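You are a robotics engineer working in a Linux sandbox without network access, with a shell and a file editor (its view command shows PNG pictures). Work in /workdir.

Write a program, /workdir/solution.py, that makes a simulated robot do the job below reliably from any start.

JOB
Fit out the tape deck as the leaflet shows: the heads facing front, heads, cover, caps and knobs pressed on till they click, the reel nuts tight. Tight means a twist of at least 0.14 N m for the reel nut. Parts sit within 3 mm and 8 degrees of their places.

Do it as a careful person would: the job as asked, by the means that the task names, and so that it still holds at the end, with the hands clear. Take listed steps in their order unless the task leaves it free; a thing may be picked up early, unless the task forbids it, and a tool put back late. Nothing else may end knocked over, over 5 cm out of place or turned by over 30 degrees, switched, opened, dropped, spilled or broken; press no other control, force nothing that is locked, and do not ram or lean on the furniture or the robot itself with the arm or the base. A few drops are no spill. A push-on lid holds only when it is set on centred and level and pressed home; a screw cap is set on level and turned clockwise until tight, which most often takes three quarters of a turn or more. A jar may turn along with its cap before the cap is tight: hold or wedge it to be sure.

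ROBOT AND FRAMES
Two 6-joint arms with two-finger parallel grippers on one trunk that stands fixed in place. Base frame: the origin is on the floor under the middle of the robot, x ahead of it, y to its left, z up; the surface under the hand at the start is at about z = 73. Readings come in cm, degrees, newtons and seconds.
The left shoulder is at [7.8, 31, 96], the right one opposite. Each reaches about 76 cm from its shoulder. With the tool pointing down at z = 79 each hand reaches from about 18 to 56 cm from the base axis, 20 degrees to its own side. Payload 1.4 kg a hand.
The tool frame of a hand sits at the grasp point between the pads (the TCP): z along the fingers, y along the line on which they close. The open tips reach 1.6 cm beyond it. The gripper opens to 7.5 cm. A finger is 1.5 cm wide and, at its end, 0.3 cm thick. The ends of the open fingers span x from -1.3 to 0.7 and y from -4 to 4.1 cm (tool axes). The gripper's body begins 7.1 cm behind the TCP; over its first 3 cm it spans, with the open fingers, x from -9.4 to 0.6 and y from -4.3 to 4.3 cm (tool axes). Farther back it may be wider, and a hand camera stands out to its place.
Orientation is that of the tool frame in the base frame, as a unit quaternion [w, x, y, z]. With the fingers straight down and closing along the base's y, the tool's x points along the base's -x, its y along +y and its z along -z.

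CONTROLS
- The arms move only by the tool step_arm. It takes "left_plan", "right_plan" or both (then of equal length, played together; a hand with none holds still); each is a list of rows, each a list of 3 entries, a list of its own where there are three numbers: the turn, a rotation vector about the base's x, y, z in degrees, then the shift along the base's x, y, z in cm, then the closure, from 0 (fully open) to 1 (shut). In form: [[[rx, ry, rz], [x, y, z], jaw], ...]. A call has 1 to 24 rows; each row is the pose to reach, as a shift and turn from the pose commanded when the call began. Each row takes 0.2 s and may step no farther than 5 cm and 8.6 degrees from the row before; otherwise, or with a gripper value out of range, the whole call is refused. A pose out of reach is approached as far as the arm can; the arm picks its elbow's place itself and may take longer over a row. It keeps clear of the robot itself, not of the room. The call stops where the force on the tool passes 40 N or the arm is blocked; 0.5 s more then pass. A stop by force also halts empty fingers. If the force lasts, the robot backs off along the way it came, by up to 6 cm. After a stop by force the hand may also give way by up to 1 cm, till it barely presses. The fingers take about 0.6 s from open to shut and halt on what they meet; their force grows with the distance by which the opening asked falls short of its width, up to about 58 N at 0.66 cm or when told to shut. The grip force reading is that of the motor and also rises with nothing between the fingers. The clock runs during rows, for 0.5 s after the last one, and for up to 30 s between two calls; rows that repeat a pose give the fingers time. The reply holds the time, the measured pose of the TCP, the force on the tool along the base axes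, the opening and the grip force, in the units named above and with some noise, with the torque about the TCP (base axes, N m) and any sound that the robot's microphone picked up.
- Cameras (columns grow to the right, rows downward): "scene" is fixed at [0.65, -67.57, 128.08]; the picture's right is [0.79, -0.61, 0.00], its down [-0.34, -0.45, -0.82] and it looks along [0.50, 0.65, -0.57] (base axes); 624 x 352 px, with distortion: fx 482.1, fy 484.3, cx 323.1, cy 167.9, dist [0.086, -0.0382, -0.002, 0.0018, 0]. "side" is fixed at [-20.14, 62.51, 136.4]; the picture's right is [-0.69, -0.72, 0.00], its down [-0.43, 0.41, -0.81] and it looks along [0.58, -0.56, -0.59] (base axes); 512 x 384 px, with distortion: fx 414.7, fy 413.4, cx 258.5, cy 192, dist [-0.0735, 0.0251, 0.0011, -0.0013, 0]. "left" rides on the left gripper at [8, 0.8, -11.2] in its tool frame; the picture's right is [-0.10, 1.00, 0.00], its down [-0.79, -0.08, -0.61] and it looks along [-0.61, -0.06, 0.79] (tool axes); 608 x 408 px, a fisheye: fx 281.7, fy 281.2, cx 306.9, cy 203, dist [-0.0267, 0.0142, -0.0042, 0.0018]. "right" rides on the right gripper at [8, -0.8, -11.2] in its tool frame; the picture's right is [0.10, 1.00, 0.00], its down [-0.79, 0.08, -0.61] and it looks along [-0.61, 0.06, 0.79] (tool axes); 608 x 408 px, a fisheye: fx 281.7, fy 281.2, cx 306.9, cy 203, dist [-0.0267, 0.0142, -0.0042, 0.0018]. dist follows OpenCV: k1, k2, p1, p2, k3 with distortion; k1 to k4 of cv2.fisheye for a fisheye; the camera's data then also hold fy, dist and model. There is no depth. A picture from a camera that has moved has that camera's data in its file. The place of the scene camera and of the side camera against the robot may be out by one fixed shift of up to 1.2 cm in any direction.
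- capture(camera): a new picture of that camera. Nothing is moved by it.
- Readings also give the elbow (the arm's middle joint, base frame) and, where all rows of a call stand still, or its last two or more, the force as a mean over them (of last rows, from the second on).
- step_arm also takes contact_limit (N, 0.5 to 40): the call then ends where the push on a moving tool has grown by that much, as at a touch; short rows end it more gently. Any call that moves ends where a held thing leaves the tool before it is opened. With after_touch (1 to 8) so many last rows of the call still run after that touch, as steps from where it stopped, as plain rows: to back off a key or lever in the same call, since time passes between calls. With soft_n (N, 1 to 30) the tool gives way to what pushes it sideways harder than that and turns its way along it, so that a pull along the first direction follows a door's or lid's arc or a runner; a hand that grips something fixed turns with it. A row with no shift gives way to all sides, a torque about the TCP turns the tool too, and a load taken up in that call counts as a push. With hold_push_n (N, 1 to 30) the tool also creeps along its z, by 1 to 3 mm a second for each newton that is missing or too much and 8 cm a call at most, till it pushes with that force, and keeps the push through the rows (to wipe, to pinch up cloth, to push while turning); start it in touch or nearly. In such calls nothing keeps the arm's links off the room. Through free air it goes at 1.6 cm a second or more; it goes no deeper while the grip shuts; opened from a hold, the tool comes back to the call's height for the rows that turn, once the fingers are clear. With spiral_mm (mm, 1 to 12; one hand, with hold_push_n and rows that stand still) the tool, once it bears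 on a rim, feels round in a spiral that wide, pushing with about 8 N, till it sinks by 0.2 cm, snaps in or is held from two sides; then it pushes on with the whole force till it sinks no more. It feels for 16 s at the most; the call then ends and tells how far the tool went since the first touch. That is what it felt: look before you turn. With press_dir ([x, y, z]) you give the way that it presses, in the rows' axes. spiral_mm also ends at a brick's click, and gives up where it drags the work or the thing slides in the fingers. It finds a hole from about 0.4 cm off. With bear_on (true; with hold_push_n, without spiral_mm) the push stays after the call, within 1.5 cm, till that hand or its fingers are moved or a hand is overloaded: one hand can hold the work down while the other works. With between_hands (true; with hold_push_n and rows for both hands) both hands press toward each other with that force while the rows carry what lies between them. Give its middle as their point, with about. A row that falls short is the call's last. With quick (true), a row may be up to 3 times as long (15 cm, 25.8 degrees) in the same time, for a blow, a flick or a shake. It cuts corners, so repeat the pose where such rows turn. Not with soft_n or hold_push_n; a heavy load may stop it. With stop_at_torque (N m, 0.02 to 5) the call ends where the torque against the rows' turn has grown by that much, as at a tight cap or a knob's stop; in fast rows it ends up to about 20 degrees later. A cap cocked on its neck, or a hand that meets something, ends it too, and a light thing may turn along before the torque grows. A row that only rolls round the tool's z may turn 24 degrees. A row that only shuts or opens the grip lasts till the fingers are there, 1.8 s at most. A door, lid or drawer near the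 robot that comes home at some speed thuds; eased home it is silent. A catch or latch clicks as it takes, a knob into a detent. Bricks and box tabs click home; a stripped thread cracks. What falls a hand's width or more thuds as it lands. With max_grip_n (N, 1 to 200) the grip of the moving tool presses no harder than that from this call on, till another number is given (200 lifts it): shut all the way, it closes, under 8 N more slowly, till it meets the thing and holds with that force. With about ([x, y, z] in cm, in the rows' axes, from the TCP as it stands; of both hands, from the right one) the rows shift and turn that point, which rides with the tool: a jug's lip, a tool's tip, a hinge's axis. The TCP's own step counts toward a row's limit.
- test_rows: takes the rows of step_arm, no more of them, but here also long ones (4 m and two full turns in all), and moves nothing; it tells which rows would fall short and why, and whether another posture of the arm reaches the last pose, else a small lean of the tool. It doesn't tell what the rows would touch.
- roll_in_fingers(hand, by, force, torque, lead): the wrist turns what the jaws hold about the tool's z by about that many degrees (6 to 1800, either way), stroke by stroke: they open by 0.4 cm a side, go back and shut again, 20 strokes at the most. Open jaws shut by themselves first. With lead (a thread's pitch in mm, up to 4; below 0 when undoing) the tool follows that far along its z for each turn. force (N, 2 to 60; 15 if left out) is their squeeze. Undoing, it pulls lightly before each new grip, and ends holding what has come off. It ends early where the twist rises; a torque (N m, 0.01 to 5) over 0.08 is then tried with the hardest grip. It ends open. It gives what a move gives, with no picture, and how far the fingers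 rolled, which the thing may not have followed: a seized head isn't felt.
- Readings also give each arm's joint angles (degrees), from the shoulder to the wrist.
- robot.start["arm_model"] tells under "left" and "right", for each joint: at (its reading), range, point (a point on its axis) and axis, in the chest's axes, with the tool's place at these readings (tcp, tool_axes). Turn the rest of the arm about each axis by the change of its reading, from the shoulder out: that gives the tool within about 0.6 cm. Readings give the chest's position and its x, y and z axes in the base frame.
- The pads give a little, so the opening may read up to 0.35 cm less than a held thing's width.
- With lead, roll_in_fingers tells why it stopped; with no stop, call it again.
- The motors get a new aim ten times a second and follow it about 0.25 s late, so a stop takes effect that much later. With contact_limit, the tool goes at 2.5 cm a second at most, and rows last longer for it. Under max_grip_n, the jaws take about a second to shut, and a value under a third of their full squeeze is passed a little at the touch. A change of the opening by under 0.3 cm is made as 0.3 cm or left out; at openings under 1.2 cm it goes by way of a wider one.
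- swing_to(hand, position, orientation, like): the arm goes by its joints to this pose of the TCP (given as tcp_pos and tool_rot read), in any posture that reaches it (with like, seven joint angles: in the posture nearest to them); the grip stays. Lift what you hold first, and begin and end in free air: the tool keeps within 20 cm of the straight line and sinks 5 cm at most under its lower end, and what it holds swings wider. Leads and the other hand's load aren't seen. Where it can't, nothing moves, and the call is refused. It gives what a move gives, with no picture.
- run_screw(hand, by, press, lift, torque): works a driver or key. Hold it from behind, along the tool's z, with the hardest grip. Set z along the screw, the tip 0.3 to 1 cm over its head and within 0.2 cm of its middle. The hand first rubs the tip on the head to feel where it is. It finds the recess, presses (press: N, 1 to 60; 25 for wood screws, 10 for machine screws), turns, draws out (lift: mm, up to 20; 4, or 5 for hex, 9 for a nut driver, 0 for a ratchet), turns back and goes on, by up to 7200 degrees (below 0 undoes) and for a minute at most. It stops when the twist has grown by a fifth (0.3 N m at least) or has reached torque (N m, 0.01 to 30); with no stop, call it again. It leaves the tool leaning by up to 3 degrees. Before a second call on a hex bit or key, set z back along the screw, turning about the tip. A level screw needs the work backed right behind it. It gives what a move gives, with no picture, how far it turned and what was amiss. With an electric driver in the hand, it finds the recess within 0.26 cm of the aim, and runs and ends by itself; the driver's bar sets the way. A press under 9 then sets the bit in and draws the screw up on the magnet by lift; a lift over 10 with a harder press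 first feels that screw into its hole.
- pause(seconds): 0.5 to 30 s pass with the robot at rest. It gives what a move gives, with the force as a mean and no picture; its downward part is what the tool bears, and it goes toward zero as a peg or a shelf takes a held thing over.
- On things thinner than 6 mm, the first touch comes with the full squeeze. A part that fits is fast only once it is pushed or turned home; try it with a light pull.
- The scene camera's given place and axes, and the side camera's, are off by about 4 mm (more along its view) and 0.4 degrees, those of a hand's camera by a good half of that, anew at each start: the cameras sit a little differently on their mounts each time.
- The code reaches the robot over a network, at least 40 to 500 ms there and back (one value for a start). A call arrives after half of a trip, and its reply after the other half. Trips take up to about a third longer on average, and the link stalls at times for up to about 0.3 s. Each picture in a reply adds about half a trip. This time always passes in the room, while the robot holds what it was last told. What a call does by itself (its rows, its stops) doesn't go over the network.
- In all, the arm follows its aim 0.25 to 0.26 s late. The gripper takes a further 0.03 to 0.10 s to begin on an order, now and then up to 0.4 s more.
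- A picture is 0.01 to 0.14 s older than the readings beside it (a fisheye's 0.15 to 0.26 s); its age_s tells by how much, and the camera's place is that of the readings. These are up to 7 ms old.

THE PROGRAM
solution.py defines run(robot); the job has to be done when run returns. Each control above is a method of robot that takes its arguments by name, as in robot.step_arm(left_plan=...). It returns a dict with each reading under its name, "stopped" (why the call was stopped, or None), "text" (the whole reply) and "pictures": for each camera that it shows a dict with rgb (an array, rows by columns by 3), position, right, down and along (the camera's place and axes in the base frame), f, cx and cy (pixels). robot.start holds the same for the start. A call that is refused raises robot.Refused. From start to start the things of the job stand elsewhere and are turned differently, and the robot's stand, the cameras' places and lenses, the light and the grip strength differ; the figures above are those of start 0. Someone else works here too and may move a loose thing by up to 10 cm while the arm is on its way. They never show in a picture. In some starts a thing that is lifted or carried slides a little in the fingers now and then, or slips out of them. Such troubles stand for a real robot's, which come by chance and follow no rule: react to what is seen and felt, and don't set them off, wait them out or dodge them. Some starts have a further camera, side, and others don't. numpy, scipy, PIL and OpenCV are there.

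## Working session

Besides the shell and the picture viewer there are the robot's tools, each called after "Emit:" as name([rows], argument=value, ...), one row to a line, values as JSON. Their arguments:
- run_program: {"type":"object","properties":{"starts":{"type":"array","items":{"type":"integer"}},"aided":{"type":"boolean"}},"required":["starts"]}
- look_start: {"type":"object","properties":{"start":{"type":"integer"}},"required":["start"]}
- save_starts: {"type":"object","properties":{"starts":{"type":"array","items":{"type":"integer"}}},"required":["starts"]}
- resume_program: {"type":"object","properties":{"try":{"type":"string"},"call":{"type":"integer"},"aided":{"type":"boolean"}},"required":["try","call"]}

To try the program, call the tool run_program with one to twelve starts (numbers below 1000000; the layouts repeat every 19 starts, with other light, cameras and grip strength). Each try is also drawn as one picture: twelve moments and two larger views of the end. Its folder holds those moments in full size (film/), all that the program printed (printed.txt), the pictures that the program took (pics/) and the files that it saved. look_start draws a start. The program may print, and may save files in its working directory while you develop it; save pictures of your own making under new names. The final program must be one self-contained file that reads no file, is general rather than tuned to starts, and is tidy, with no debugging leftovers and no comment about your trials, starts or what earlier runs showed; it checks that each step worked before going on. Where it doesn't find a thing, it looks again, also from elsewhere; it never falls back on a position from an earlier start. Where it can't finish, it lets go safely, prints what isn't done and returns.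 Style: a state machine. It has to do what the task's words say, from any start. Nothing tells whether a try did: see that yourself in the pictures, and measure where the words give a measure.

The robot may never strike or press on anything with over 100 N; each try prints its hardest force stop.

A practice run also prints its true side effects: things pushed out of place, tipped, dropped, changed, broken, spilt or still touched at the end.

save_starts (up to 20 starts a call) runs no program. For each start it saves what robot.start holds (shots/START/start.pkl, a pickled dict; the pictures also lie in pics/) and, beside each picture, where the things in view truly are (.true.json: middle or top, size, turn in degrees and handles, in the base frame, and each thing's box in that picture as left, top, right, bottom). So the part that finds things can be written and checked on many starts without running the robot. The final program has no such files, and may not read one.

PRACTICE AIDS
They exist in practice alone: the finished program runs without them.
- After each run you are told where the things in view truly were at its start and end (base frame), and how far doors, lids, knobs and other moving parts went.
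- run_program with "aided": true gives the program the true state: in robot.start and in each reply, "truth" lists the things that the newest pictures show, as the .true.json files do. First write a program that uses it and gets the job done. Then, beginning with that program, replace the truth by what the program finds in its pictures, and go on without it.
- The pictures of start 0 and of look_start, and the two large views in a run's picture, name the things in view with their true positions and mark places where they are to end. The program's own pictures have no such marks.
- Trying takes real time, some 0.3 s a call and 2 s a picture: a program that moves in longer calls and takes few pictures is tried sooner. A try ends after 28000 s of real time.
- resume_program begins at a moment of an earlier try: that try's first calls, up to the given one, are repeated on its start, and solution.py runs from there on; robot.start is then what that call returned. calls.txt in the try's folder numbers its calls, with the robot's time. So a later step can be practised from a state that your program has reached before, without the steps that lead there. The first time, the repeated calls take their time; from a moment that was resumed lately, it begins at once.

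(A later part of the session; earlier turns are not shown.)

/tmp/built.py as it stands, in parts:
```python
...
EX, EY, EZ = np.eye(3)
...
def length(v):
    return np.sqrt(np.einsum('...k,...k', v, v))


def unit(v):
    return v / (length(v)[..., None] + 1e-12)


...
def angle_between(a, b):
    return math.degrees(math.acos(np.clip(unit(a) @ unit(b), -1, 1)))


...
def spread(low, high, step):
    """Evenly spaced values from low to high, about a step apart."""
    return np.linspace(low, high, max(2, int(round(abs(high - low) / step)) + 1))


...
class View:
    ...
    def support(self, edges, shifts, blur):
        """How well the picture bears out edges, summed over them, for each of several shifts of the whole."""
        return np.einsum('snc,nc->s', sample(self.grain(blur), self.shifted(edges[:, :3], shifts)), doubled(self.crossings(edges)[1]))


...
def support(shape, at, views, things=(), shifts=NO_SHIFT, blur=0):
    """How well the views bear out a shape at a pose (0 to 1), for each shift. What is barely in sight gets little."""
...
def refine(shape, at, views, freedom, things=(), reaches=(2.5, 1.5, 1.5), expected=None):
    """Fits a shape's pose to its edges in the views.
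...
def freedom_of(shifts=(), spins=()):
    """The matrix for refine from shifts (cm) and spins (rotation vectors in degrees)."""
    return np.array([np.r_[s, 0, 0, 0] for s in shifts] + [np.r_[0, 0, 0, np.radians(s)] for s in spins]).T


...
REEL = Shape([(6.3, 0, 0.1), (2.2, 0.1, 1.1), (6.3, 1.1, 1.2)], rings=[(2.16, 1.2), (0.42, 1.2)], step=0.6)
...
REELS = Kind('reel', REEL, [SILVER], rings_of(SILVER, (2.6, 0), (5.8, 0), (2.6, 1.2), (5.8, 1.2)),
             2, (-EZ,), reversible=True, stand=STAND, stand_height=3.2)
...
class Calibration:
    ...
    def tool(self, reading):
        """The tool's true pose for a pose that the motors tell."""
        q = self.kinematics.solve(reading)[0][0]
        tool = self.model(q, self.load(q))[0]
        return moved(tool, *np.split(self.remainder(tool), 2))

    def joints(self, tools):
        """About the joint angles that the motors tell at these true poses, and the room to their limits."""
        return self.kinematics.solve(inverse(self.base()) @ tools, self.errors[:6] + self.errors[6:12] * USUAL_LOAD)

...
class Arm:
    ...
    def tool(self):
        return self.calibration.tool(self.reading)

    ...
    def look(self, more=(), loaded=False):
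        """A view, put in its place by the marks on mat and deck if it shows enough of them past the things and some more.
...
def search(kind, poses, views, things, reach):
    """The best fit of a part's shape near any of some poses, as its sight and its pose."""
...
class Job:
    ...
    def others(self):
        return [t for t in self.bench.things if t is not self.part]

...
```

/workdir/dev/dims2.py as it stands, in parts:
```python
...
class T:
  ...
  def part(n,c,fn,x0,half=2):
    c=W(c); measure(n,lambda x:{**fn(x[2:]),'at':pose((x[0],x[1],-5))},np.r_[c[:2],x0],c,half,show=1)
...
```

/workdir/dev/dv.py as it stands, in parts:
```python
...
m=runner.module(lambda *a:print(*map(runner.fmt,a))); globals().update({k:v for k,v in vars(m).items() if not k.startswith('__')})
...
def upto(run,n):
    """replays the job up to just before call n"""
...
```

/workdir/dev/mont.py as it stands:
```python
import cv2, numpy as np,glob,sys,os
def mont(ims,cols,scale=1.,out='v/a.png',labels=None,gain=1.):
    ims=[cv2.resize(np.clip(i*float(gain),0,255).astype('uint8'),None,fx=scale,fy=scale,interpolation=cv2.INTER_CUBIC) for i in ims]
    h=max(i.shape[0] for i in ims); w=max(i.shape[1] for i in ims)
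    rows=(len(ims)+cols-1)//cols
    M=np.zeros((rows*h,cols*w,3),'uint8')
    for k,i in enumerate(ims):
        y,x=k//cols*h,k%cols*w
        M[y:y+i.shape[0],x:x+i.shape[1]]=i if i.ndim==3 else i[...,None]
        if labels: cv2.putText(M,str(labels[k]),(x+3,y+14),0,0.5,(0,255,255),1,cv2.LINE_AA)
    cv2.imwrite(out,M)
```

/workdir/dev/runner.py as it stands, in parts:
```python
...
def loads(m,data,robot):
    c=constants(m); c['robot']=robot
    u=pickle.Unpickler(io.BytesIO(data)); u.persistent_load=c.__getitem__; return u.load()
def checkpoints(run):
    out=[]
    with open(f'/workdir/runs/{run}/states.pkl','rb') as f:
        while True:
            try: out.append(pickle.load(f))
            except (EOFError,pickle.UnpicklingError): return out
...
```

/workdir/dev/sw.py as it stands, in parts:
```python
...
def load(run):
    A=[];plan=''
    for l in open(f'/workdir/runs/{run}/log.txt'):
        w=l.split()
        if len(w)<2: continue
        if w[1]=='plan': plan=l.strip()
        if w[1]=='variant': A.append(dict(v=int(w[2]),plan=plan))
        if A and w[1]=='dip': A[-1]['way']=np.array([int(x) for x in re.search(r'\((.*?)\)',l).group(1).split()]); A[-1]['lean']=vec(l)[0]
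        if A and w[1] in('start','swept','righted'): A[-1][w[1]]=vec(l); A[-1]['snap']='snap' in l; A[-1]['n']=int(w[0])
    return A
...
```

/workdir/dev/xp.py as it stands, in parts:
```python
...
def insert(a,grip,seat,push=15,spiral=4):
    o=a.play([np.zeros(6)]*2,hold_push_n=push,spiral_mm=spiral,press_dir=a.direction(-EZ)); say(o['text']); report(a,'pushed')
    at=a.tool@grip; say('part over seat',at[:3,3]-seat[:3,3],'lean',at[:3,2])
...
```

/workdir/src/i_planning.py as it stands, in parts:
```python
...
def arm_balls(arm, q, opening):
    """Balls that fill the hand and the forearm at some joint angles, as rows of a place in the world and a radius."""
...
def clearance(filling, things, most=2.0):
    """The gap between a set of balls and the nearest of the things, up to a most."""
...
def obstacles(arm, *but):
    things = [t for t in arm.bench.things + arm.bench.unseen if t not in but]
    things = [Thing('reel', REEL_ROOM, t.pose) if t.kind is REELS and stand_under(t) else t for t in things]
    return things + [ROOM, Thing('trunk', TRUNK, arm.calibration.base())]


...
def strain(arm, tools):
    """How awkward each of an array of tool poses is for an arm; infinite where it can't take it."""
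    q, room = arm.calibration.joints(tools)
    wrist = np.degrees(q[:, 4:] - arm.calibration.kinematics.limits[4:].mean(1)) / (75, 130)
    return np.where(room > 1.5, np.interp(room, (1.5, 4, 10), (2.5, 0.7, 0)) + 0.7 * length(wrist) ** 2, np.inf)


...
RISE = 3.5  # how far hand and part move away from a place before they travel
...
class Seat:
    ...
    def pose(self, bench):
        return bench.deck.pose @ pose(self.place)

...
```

View /workdir/v/a.png

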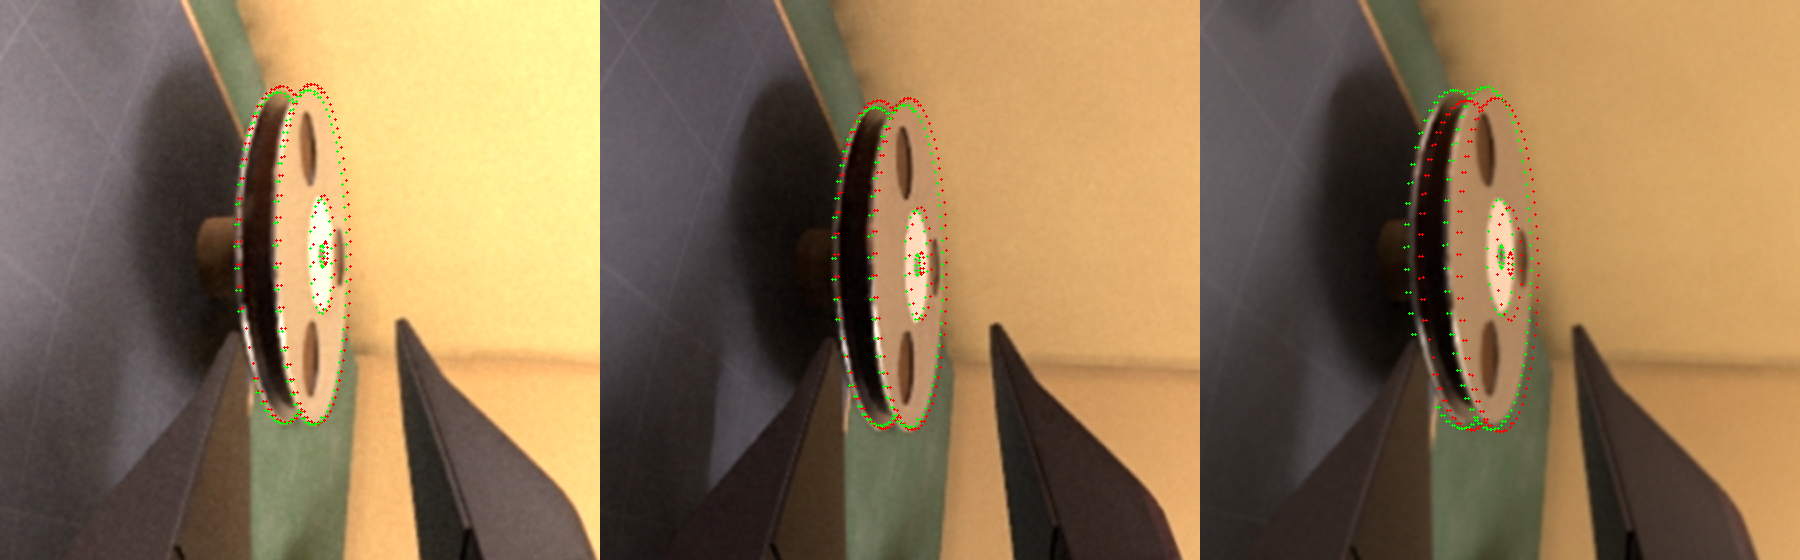

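```bash
cd /workdir; cat > dev/r2.py <<'E'
import sys; sys.path.insert(0,'/workdir/dev')
from dv import *
import glob,os
m.note=lambda *a:None
for r in sorted(glob.glob('runs/02[123]_*')):
    run=os.path.basename(r)
    if not os.path.exists(r+'/states.pkl'): continue
    for n,name,data in runner.checkpoints(run):
        if name!='PICK': continue
        job,_=runner.loads(m,data,None)
        if job.part.kind is not REELS: continue
        s=job.leg.start; tilt=angle_between(s.pose[:3,2],EZ)
        arm=job.leg.arm; things=obstacles(arm,job.part); own=[job.part]
        back=unit(s.tool[:3,2]*(-1,-1,0))
        def rate(way):
            fs=[arm_balls(arm,arm.calibration.joints(pose(x)@s.tool)[0][0],s.opening) for a,b in itertools.pairwise([0*EZ,*way]) for x in np.linspace(a,b,9)]
            return '%.2f/%.2f/%.1f'%(min(clearance(f,things) for f in fs),min(clearance(f,own) for f in fs),strain(arm,np.array([pose(x)@s.tool for x in way])).max())
        print(run[4:],'L',int(run.split('start')[1])%19,arm.side[0],'t%.0f'%tilt,'o%.1f'%s.opening,[(round(w@back,1),round(w[2],1)) for w in s.empty_way],rate(s.empty_way),'|',rate([3*back,3*back+RISE*EZ]),rate([3*back,3*back+EZ]),rate([3*back]),rate([2.7*back+.2*EZ,3*back+1.2*EZ]), 'here %.1f'%strain(arm,s.tool)[0],flush=True)
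E
timeout 250 python dev/r2.py 2>&1 | tail -70
```

```text
start2034 L 1 l t8 o4.0 [(3.0, -0.0), (3.0, 3.5)] 0.51/0.82/0.7 | 0.51/0.82/0.7 0.51/0.82/0.7 0.51/0.82/0.7 0.51/0.82/0.7 here 0.6
start2034 L 1 r t5 o3.3 [(3.0, -0.0), (3.0, 3.5)] 0.64/0.71/0.9 | 0.64/0.71/0.9 0.64/0.71/0.9 0.64/0.71/0.9 0.64/0.68/0.9 here 0.8
start2036 L 3 l t8 o4.0 [(3.0, 1.0)] 0.35/0.34/1.0 | 0.04/0.82/1.1 0.04/0.82/1.1 0.04/0.82/1.1 0.25/0.82/1.0 here 0.7
start2036 L 3 r t7 o3.3 [(3.0, -0.0), (3.0, 3.5)] 0.82/0.47/0.7 | 0.82/0.47/0.7 0.82/0.47/0.7 0.82/0.47/0.7 0.82/0.47/0.6 here 0.5
start2037 L 4 l t5 o3.3 [(3.0, -0.0), (3.0, 3.5)] 0.59/0.71/0.6 | 0.59/0.71/0.6 0.59/0.71/0.6 0.59/0.71/0.6 0.59/0.68/0.6 here 0.6
start2037 L 4 r t5 o3.3 [(3.0, -0.0), (3.0, 3.5)] 0.64/0.71/0.7 | 0.64/0.71/0.7 0.64/0.71/0.7 0.64/0.71/0.7 0.64/0.68/0.7 here 0.7
start2038 L 5 l t11 o4.0 [(3.0, -0.0), (3.0, 3.5)] 1.29/0.57/1.9 | 1.29/0.57/1.9 1.29/0.57/1.9 1.29/0.57/1.9 1.29/0.57/1.5 here 0.8
start2038 L 5 r t5 o3.3 [(3.0, -0.0), (3.0, 3.5)] 0.59/0.71/0.6 | 0.59/0.71/0.6 0.59/0.71/0.6 0.59/0.71/0.6 0.59/0.68/0.6 here 0.6
start2039 L 6 l t11 o4.0 [(3.0, -0.0), (3.0, 3.5)] 1.29/0.57/1.2 | 1.29/0.57/1.2 1.29/0.57/1.1 1.29/0.57/1.1 1.29/0.57/1.2 here 0.9
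start2039 L 6 r t5 o4.0 [(3.0, -0.0), (3.0, 3.5)] 0.51/0.87/1.4 | 0.51/0.87/1.4 0.51/0.89/1.4 0.51/1.06/1.4 0.51/0.83/1.4 here 0.9
start2041 L 8 l t8 o4.0 [(3.0, -0.0), (3.0, 3.5)] 0.44/0.82/1.5 | 0.44/0.82/1.5 0.44/0.82/1.4 0.44/0.82/1.3 0.44/0.82/1.4 here 1.2
start2041 L 8 l t8 o4.0 [(3.0, -0.0), (3.0, 3.5)] 0.36/0.82/0.8 | 0.36/0.82/0.8 0.36/0.82/0.8 0.36/0.82/0.8 0.60/0.82/0.8 here 0.7
start2043 L 10 l t11 o4.0 [(3.0, -0.0), (3.0, 3.5)] 1.29/0.57/1.7 | 1.29/0.57/1.7 1.29/0.57/1.7 1.29/0.57/1.7 1.29/0.57/1.3 here 0.8
start2043 L 10 r t5 o3.3 [(3.0, -0.0), (3.0, 3.5)] 0.59/0.71/0.9 | 0.59/0.71/0.9 0.59/0.71/0.9 0.59/0.71/0.9 0.59/0.68/0.9 here 0.8
start2045 L 12 l t14 o2.6 [(3.0, -0.0), (3.0, 3.5)] 0.40/-0.04/0.8 | 0.40/-0.04/0.8 0.40/-0.04/0.8 0.40/-0.04/0.7 0.40/-0.04/0.8 here 0.8
start2045 L 12 l t14 o2.6 [(3.0, 1.0)] 0.40/-0.05/0.7 | -0.10/-0.04/0.7 -0.10/-0.04/0.7 -0.10/-0.04/0.7 0.33/-0.04/0.7 here 0.7
start2045 L 12 r t14 o2.6 [(3.0, 1.0)] 0.40/-0.04/0.4 | 0.11/-0.04/0.4 0.11/-0.04/0.4 0.11/-0.04/0.4 0.31/-0.04/0.5 here 1.3
start2045 L 12 r t14 o3.3 [(3.0, 1.0)] 0.41/-0.04/0.3 | 0.09/-0.01/0.3 0.09/-0.01/0.3 0.09/-0.01/0.3 0.24/-0.01/0.3 here 1.8
start2045 L 12 l t14 o2.6 [(3.0, 1.0)] 0.40/-0.05/0.7 | 0.01/-0.04/0.7 0.01/-0.04/0.7 0.01/-0.04/0.7 0.40/-0.04/0.7 here 0.7
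start2045 L 12 r t14 o2.6 [(3.0, 1.0)] 0.40/-0.04/0.4 | 0.04/-0.04/0.4 0.04/-0.04/0.4 0.04/-0.04/0.4 0.24/-0.04/0.4 here 1.2
start2045 L 12 r t14 o3.3 [(3.0, 1.0)] 0.41/-0.04/0.3 | 0.14/-0.01/0.3 0.14/-0.01/0.3 0.14/-0.01/0.3 0.24/-0.01/0.4 here 1.9
start2045 L 12 l t14 o2.6 [(3.0, 1.0)] 0.40/-0.05/0.7 | 0.10/-0.04/0.7 0.10/-0.04/0.7 0.10/-0.04/0.7 0.40/-0.04/0.7 here 0.7
start2045 L 12 r t14 o3.3 [(3.0, 1.0)] 0.41/-0.04/0.3 | 0.09/-0.01/0.3 0.09/-0.01/0.3 0.09/-0.01/0.3 0.24/-0.01/0.3 here 1.6
start2045 L 12 r t14 o2.6 [(3.0, 1.0)] 0.40/-0.04/0.4 | 0.09/-0.04/0.4 0.09/-0.04/0.4 0.09/-0.04/0.4 0.29/-0.04/0.5 here 1.3
start2046 L 13 l t8 o4.0 [(3.0, -0.0), (3.0, 3.5)] 0.33/0.82/1.1 | 0.33/0.82/1.1 0.33/0.82/1.0 0.33/0.82/0.9 0.33/0.82/1.0 here 0.8
start2046 L 13 r t5 o3.3 [(3.0, -0.0), (3.0, 3.5)] 0.64/0.71/0.9 | 0.64/0.71/0.9 0.64/0.71/0.9 0.64/0.71/0.9 0.64/0.68/0.9 here 0.8
start2047 L 14 l t8 o4.0 [(3.0, -0.0), (3.0, 3.5)] 0.79/0.82/1.1 | 0.79/0.82/1.1 0.79/0.82/1.0 0.79/0.82/0.9 0.79/0.82/1.0 here 0.8
start2047 L 14 r t5 o3.3 [(3.0, -0.0), (3.0, 3.5)] 0.64/0.71/1.0 | 0.64/0.71/1.0 0.64/0.71/0.9 0.64/0.71/0.9 0.64/0.68/0.9 here 0.9
start2048 L 15 l t5 o3.3 [(3.0, -0.0), (3.0, 3.5)] 0.59/0.71/0.8 | 0.59/0.71/0.8 0.59/0.71/0.8 0.59/0.71/0.8 0.59/0.68/0.7 here 0.6
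start2048 L 15 r t2 o3.3 [(3.0, -0.0), (3.0, 3.5)] 0.74/0.79/1.0 | 0.74/0.79/1.0 0.74/0.79/1.0 0.74/0.95/1.0 0.74/0.69/1.0 here 1.0
start2050 L 17 l t5 o3.3 [(3.0, -0.0), (3.0, 3.5)] 0.59/0.71/0.4 | 0.59/0.71/0.4 0.59/0.71/0.4 0.59/0.71/0.4 0.59/0.68/0.4 here 0.4
start2050 L 17 r t5 o3.3 [(3.0, -0.0), (3.0, 3.5)] 0.59/0.71/0.6 | 0.59/0.71/0.6 0.59/0.71/0.6 0.59/0.71/0.6 0.59/0.68/0.5 here 0.5
start2052 L 0 l t8 o4.0 [(3.0, -0.0), (3.0, 3.5)] 0.79/0.82/1.1 | 0.79/0.82/1.1 0.79/0.82/1.0 0.79/0.82/1.0 0.79/0.82/1.0 here 0.8
start2052 L 0 r t5 o3.6 [(3.0, -0.0), (3.0, 3.5)] 0.60/0.86/1.0 | 0.60/0.86/1.0 0.60/0.86/1.0 0.60/0.88/1.0 0.60/0.77/1.0 here 0.9
start2054 L 2 l t8 o4.0 [(3.0, -0.0), (3.0, 3.5)] 0.56/0.82/1.0 | 0.56/0.82/1.0 0.56/0.82/0.9 0.56/0.82/0.9 0.56/0.82/0.9 here 0.7
start2054 L 2 r t5 o3.3 [(3.0, -0.0), (3.0, 3.5)] 0.64/0.71/1.0 | 0.64/0.71/1.0 0.64/0.71/0.9 0.64/0.71/0.9 0.64/0.68/1.0 here 0.9
start2059 L 7 l t8 o4.0 [(3.0, -0.0), (3.0, 3.5)] 0.40/0.82/1.0 | 0.40/0.82/1.0 0.40/0.82/1.0 0.40/0.82/1.0 0.40/0.82/0.9 here 0.4
start2059 L 7 r t8 o4.0 [(3.0, -0.0), (3.0, 3.5)] 0.55/0.82/0.8 | 0.55/0.82/0.8 0.55/0.82/0.8 0.55/0.82/0.8 0.55/0.82/0.8 here 0.5
start2060 L 8 l t8 o4.0 [(3.0, -0.0), (3.0, 3.5)] 0.40/0.82/1.5 | 0.40/0.82/1.5 0.40/0.82/1.4 0.40/0.82/1.3 0.40/0.82/1.4 here 1.2
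start2060 L 8 l t8 o4.0 [(3.0, -0.0), (3.0, 3.5)] 0.39/0.82/0.8 | 0.39/0.82/0.8 0.39/0.82/0.8 0.39/0.82/0.8 0.63/0.82/0.8 here 0.7
start2061 L 9 l t8 o4.0 [(3.0, -0.0), (3.0, 3.5)] 0.79/0.82/1.0 | 0.79/0.82/1.0 0.79/0.82/1.0 0.79/0.82/1.0 0.79/0.82/0.9 here 0.4
start2061 L 9 r t5 o3.3 [(3.0, -0.0), (3.0, 3.5)] 0.59/0.71/0.5 | 0.59/0.71/0.5 0.59/0.71/0.5 0.59/0.71/0.5 0.59/0.68/0.5 here 0.5
start2063 L 11 l t5 o3.3 [(3.0, -0.0), (3.0, 3.5)] 0.59/0.71/0.8 | 0.59/0.71/0.8 0.59/0.71/0.8 0.59/0.71/0.8 0.59/0.68/0.8 here 0.7
start2063 L 11 r t2 o3.3 [(3.0, -0.0), (3.0, 3.5)] 0.62/0.78/1.0 | 0.62/0.78/1.0 0.62/0.78/1.0 0.62/0.95/1.0 0.62/0.68/1.0 here 1.0
start2064 L 12 l t11 o4.0 [(3.0, 1.0)] 0.69/0.27/1.1 | -0.24/0.57/1.2 -0.24/0.57/1.1 -0.24/0.57/1.1 0.06/0.57/1.1 here 1.1
start2064 L 12 r t11 o4.0 [(3.0, 1.0)] 0.47/0.28/1.5 | -0.36/0.57/2.0 -0.36/0.57/1.5 -0.36/0.57/1.4 -0.11/0.57/1.6 here 1.3
start2065 L 13 l t8 o4.0 [(3.0, -0.0), (3.0, 3.5)] 0.79/0.82/1.3 | 0.79/0.82/1.3 0.79/0.82/1.3 0.79/0.82/1.3 0.79/0.82/1.3 here 1.2
start2065 L 13 r t5 o3.3 [(3.0, -0.0), (3.0, 3.5)] 0.65/0.71/0.9 | 0.65/0.71/0.9 0.65/0.71/0.9 0.65/0.71/0.9 0.65/0.68/0.9 here 0.8
start2069 L 17 l t5 o3.3 [(3.0, -0.0), (3.0, 3.5)] 0.59/0.71/0.4 | 0.59/0.71/0.4 0.59/0.71/0.4 0.59/0.71/0.4 0.59/0.68/0.4 here 0.4
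start2069 L 17 r t5 o3.3 [(3.0, -0.0), (3.0, 3.5)] 0.59/0.71/0.5 | 0.59/0.71/0.5 0.59/0.71/0.5 0.59/0.71/0.5 0.59/0.68/0.5 here 0.5
start2070 L 18 l t5 o3.3 [(3.0, -0.0), (3.0, 3.5)] 0.59/0.71/0.8 | 0.59/0.71/0.8 0.59/0.71/0.8 0.59/0.71/0.8 0.59/0.68/0.8 here 0.7
start2070 L 18 r t2 o3.6 [(3.0, -0.0), (3.0, 3.5)] 0.62/0.80/1.2 | 0.62/0.80/1.2 0.62/0.81/1.2 0.62/1.13/1.2 0.62/0.75/1.2 here 1.0
start2083 L 12 l t11 o4.0 [(3.0, 1.0)] 0.68/0.27/1.1 | -0.24/0.58/1.2 -0.24/0.58/1.1 -0.24/0.58/1.1 0.06/0.58/1.1 here 1.1
start2083 L 12 r t5 o3.3 [(3.0, -0.0), (3.0, 3.5)] 0.64/0.71/1.4 | 0.64/0.71/1.4 0.64/0.71/1.3 0.64/0.71/1.3 0.64/0.68/1.3 here 1.2
```

```bash
cd /workdir; python dev/ends.py 024 2087 2075 2088 2076 2080 2077 2081 2106 2085 2072 2>&1 | tail -3; cp v/a.png v/ends024.png
```

```text
(no output)
```

View /workdir/v/ends024.png

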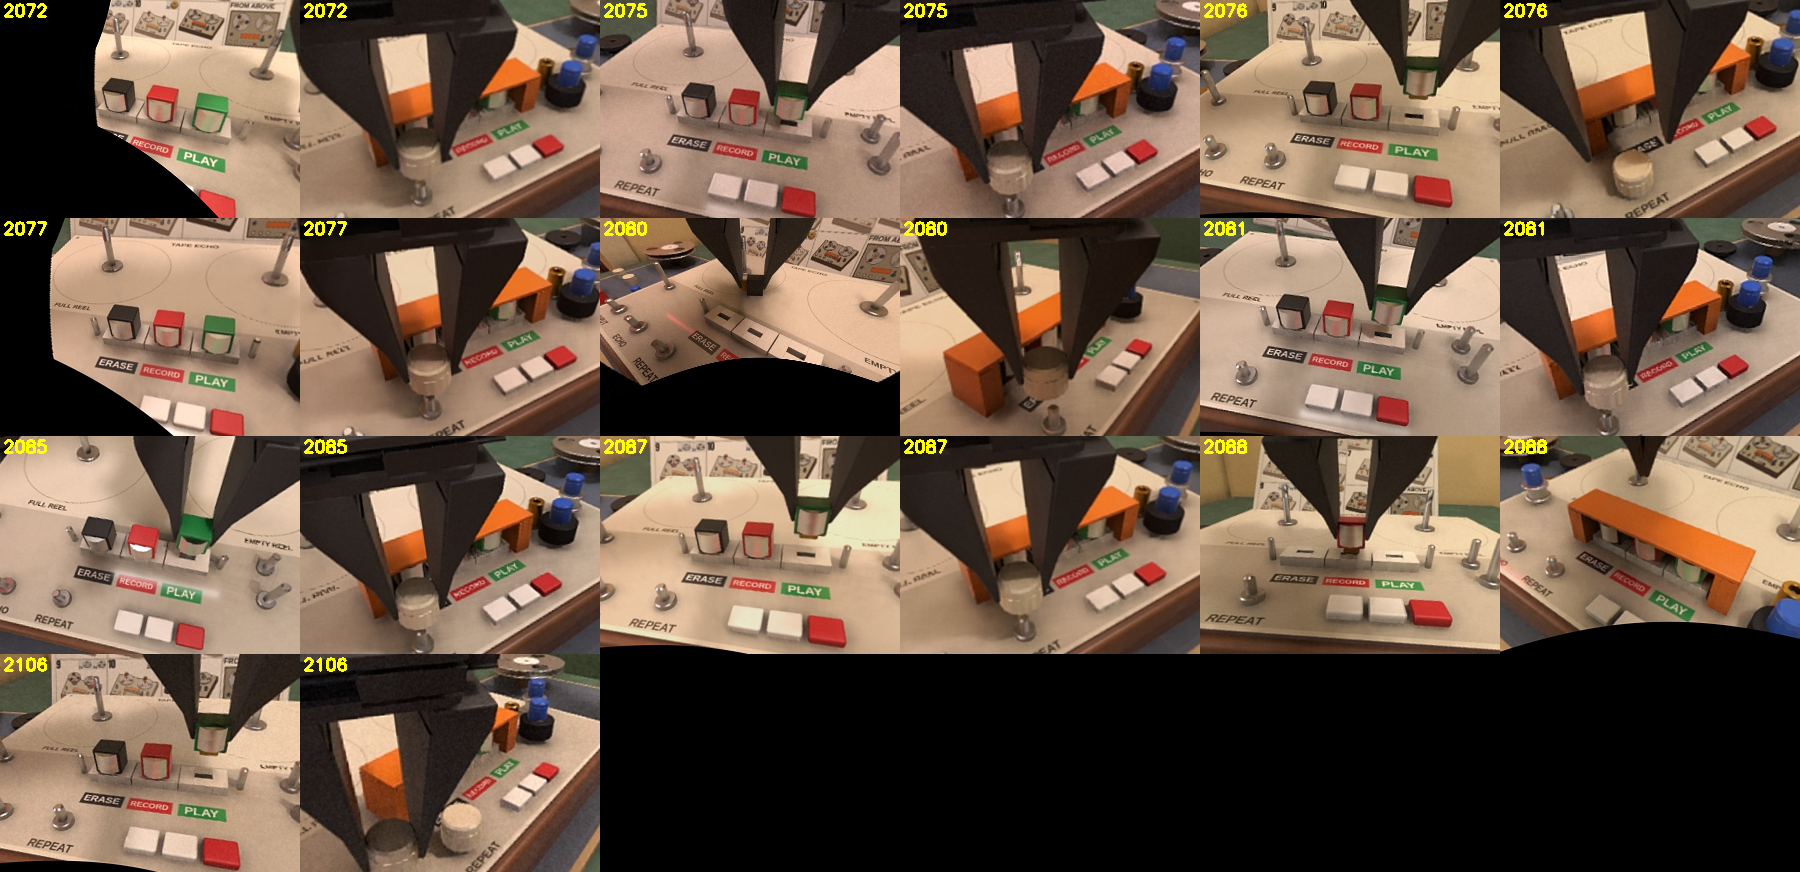

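```bash
cd /workdir; cat > dev/r3.py <<'E'
import sys; sys.path.insert(0,'/workdir/dev')
from dv import *
import glob,os
m.note=lambda *a:None
for run in ('022_start2036','023_start2064','023_start2083'):
    for n,name,data in runner.checkpoints(run):
        if name!='PICK': continue
        job,_=runner.loads(m,data,None)
        if job.part.kind is not REELS or len(job.leg.start.empty_way)>1: continue
        s=job.leg.start; tilt=angle_between(s.pose[:3,2],EZ)
        arm=job.leg.arm; things=obstacles(arm,job.part); own=[job.part]
        back=unit(s.tool[:3,2]*(-1,-1,0))
        def rate(way):
            fs=[arm_balls(arm,arm.calibration.joints(pose(x)@s.tool)[0][0],s.opening) for a,b in itertools.pairwise([0*EZ,*way]) for x in np.linspace(a,b,19)]
            worst=min((min(clearance(f,[t]) for f in fs),t.name) for t in things)
            return '%.2f(%s)/%.2f/%.1f'%(*worst,min(clearance(f,own) for f in fs),strain(arm,np.array([pose(x)@s.tool for x in way])).max())
        print(run,arm.side,tilt)
        for w in ([(3,1)],[(3,.6)],[(2.8,.55)],[(2.7,.5),(3,1.2)],[(2.7,.5),(2.8,3.5)],[(2.8,.6),(2.8,3.5)],[(2.6,.4),(3,1.2)]):
            print('   ',w,rate([a*back+b*EZ for a,b in w]),flush=True)
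E
cat > dev/r4.py <<'E'
import sys; sys.path.insert(0,'/workdir/dev')
from dv import *
import glob,os,re
m.note=lambda *a:None
runs=[os.path.basename(r) for r in sorted(glob.glob('runs/02[23]_*')) if '2045' not in r]
for run in runs[int(sys.argv[1])::2]:
    p=False
    for line in open(f'runs/{run}/log.txt'):
        if re.search(r' plan reel \d',line): p=True
        if p and ' look ' in line: n=int(line.split()[0]); last=line
        if p and ' shut ' in line:
            p=False
            try:
                job=upto(run,n); job.robot.n=n-1; v=job.arm.look()
            except Exception as e: print(run,n,'err',repr(e)); continue
            shifts=np.outer(spread(-0.8,0.8,0.04),EZ)
            sc=support(REEL,job.part.pose,[v],job.others(),shifts,1.0)-0.05*length(shifts)
            b=pose(shifts[np.argmax(sc)])@job.part.pose
            r=refine(REEL,b,[v],freedom_of(np.diag([.15,.15,.3])),job.others())
            print(run,n,v.placed,'dz %.2f score %.2f'%(shifts[np.argmax(sc)][2],sc.max()),'refined',r[:3,3]-job.part.pose[:3,3],'%.2f'%support(REEL,r,[v],job.others())[0],flush=True)
E
python dev/r3.py; (timeout 200 python dev/r4.py 0 > /tmp/r40.txt 2>&1 & timeout 200 python dev/r4.py 1 > /tmp/r41.txt 2>&1; wait); sort /tmp/r40.txt /tmp/r41.txt
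```

```text
022_start2036 left 8.000000000815385
    [(3, 1)] 0.35(reel nut)/0.34/1.0
    [(3, 0.6)] 0.35(reel nut)/0.62/1.0
    [(2.8, 0.55)] 0.35(reel nut)/0.63/1.0
    [(2.7, 0.5), (3, 1.2)] 0.35(reel nut)/0.65/1.0
    [(2.7, 0.5), (2.8, 3.5)] 0.35(reel nut)/0.64/1.0
    [(2.8, 0.6), (2.8, 3.5)] 0.35(reel nut)/0.59/1.0
    [(2.6, 0.4), (3, 1.2)] 0.35(reel nut)/0.72/1.0
023_start2064 left 11.00000000058957
    [(3, 1)] 0.69(deck)/0.23/1.1
    [(3, 0.6)] 0.31(deck)/0.50/1.1
    [(2.8, 0.55)] 0.33(deck)/0.50/1.1
    [(2.7, 0.5), (3, 1.2)] 0.33(deck)/0.53/1.1
    [(2.7, 0.5), (2.8, 3.5)] 0.33(deck)/0.53/1.2
    [(2.8, 0.6), (2.8, 3.5)] 0.38(deck)/0.47/1.2
    [(2.6, 0.4), (3, 1.2)] 0.27(deck)/0.57/1.1
023_start2064 right 11.000000000589536
    [(3, 1)] 0.47(deck)/0.23/1.5
    [(3, 0.6)] 0.20(deck)/0.49/1.4
    [(2.8, 0.55)] 0.19(deck)/0.50/1.4
    [(2.7, 0.5), (3, 1.2)] 0.17(deck)/0.52/1.6
    [(2.7, 0.5), (2.8, 3.5)] 0.17(deck)/0.52/2.0
    [(2.8, 0.6), (2.8, 3.5)] 0.24(deck)/0.46/2.0
    [(2.6, 0.4), (3, 1.2)] 0.09(deck)/0.57/1.6
023_start2083 left 11.00000000058957
    [(3, 1)] 0.68(deck)/0.23/1.1
    [(3, 0.6)] 0.31(deck)/0.50/1.1
    [(2.8, 0.55)] 0.33(deck)/0.50/1.1
    [(2.7, 0.5), (3, 1.2)] 0.32(deck)/0.53/1.1
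    [(2.7, 0.5), (2.8, 3.5)] 0.32(deck)/0.53/1.2
    [(2.8, 0.6), (2.8, 3.5)] 0.38(deck)/0.47/1.2
    [(2.6, 0.4), (3, 1.2)] 0.27(deck)/0.57/1.1
022_start2034 412 True dz 0.04 score 0.57 refined [ 0.05 -0.02  0.03] 0.65
022_start2034 439 True dz 0.00 score 0.47 refined [-0.01  0.01 -0.  ] 0.52
022_start2036 429 True dz 0.00 score 0.54 refined [ 0.05 -0.09  0.01] 0.61
022_start2036 458 True dz 0.24 score 0.46 refined [-0.02  0.06  0.2 ] 0.53
022_start2037 405 True dz 0.04 score 0.50 refined [ 0.12 -0.05  0.06] 0.55
022_start2037 434 True dz 0.08 score 0.44 refined [ 0.02 -0.02  0.1 ] 0.48
022_start2038 403 True dz 0.20 score 0.48 refined [0.22 0.04 0.22] 0.66
022_start2038 429 True dz -0.08 score 0.54 refined [-0.06 -0.08 -0.09] 0.61
022_start2039 376 True dz 0.16 score 0.56 refined [ 0.13 -0.08  0.19] 0.69
022_start2039 400 True dz -0.04 score 0.50 refined [ 0.09  0.03 -0.04] 0.58
022_start2041 383 True dz 0.00 score 0.52 refined [0.05 0.01 0.02] 0.58
022_start2041 412 True dz -0.04 score 0.55 refined [ 0.02 -0.01 -0.02] 0.62
022_start2043 435 True dz -0.04 score 0.56 refined [ 0.08 -0.02 -0.01] 0.64
022_start2043 459 True dz 0.16 score 0.46 refined [-0.01  0.05  0.13] 0.52
022_start2046 497 True dz 0.08 score 0.54 refined [ 0.15 -0.07  0.09] 0.65
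022_start2046 521 True dz 0.04 score 0.52 refined [-0.    0.06  0.04] 0.58
022_start2047 393 True dz 0.04 score 0.56 refined [-0.02 -0.    0.03] 0.65
022_start2047 419 True dz -0.04 score 0.50 refined [ 0.01  0.04 -0.08] 0.58
022_start2048 376 True dz 0.16 score 0.47 refined [ 0.04 -0.02  0.22] 0.49
022_start2048 401 True dz 0.00 score 0.52 refined [-0.04 -0.06  0.  ] 0.58
022_start2050 561 True dz 0.04 score 0.46 refined [0.02 0.02 0.06] 0.48
022_start2050 589 True dz 0.00 score 0.56 refined [-0.01 -0.09  0.02] 0.64
023_start2052 427 True dz 0.04 score 0.58 refined [ 0.06 -0.05  0.07] 0.64
023_start2052 452 True dz 0.00 score 0.56 refined [-0.02 -0.06 -0.01] 0.64
023_start2054 407 True dz 0.04 score 0.56 refined [-0.01  0.07  0.01] 0.64
023_start2054 431 True dz -0.04 score 0.55 refined [-0.02 -0.06 -0.02] 0.61
023_start2059 439 True dz 0.00 score 0.58 refined [ 0.1  -0.04  0.02] 0.69
023_start2059 466 True dz 0.16 score 0.51 refined [-0.05  0.03  0.14] 0.57
023_start2060 374 True dz -0.08 score 0.53 refined [-0.04  0.07 -0.11] 0.63
023_start2060 404 True dz -0.04 score 0.59 refined [ 0.03 -0.04 -0.03] 0.68
023_start2061 494 True dz -0.04 score 0.55 refined [ 0.13 -0.09  0.01] 0.65
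023_start2061 520 True dz 0.04 score 0.55 refined [-0.04 -0.03  0.05] 0.62
023_start2063 424 True dz 0.20 score 0.49 refined [ 0.08 -0.03  0.24] 0.53
023_start2063 449 True dz 0.04 score 0.52 refined [ 0.03 -0.07  0.08] 0.57
023_start2064 430 False dz -0.12 score 0.52 refined [ 0.02  0.02 -0.14] 0.61
023_start2064 474 True dz 0.04 score 0.54 refined [-0.03  0.04  0.04] 0.62
023_start2065 416 True dz -0.12 score 0.47 refined [ 0.   -0.01 -0.1 ] 0.55
023_start2065 443 True dz -0.04 score 0.58 refined [-0.05 -0.05 -0.05] 0.64
023_start2069 586 True dz 0.00 score 0.55 refined [ 0.06 -0.01  0.02] 0.63
023_start2069 612 True dz 0.28 score 0.46 refined [-0.05  0.    0.29] 0.56
023_start2070 420 True dz 0.16 score 0.47 refined [ 0.19 -0.07  0.2 ] 0.61
023_start2070 446 True dz 0.04 score 0.56 refined [-0.01 -0.01 -0.  ] 0.62
023_start2083 415 False dz -0.16 score 0.46 refined [ 0.06  0.07 -0.18] 0.59
023_start2083 440 True dz -0.04 score 0.53 refined [ 0.01  0.03 -0.06] 0.60
```

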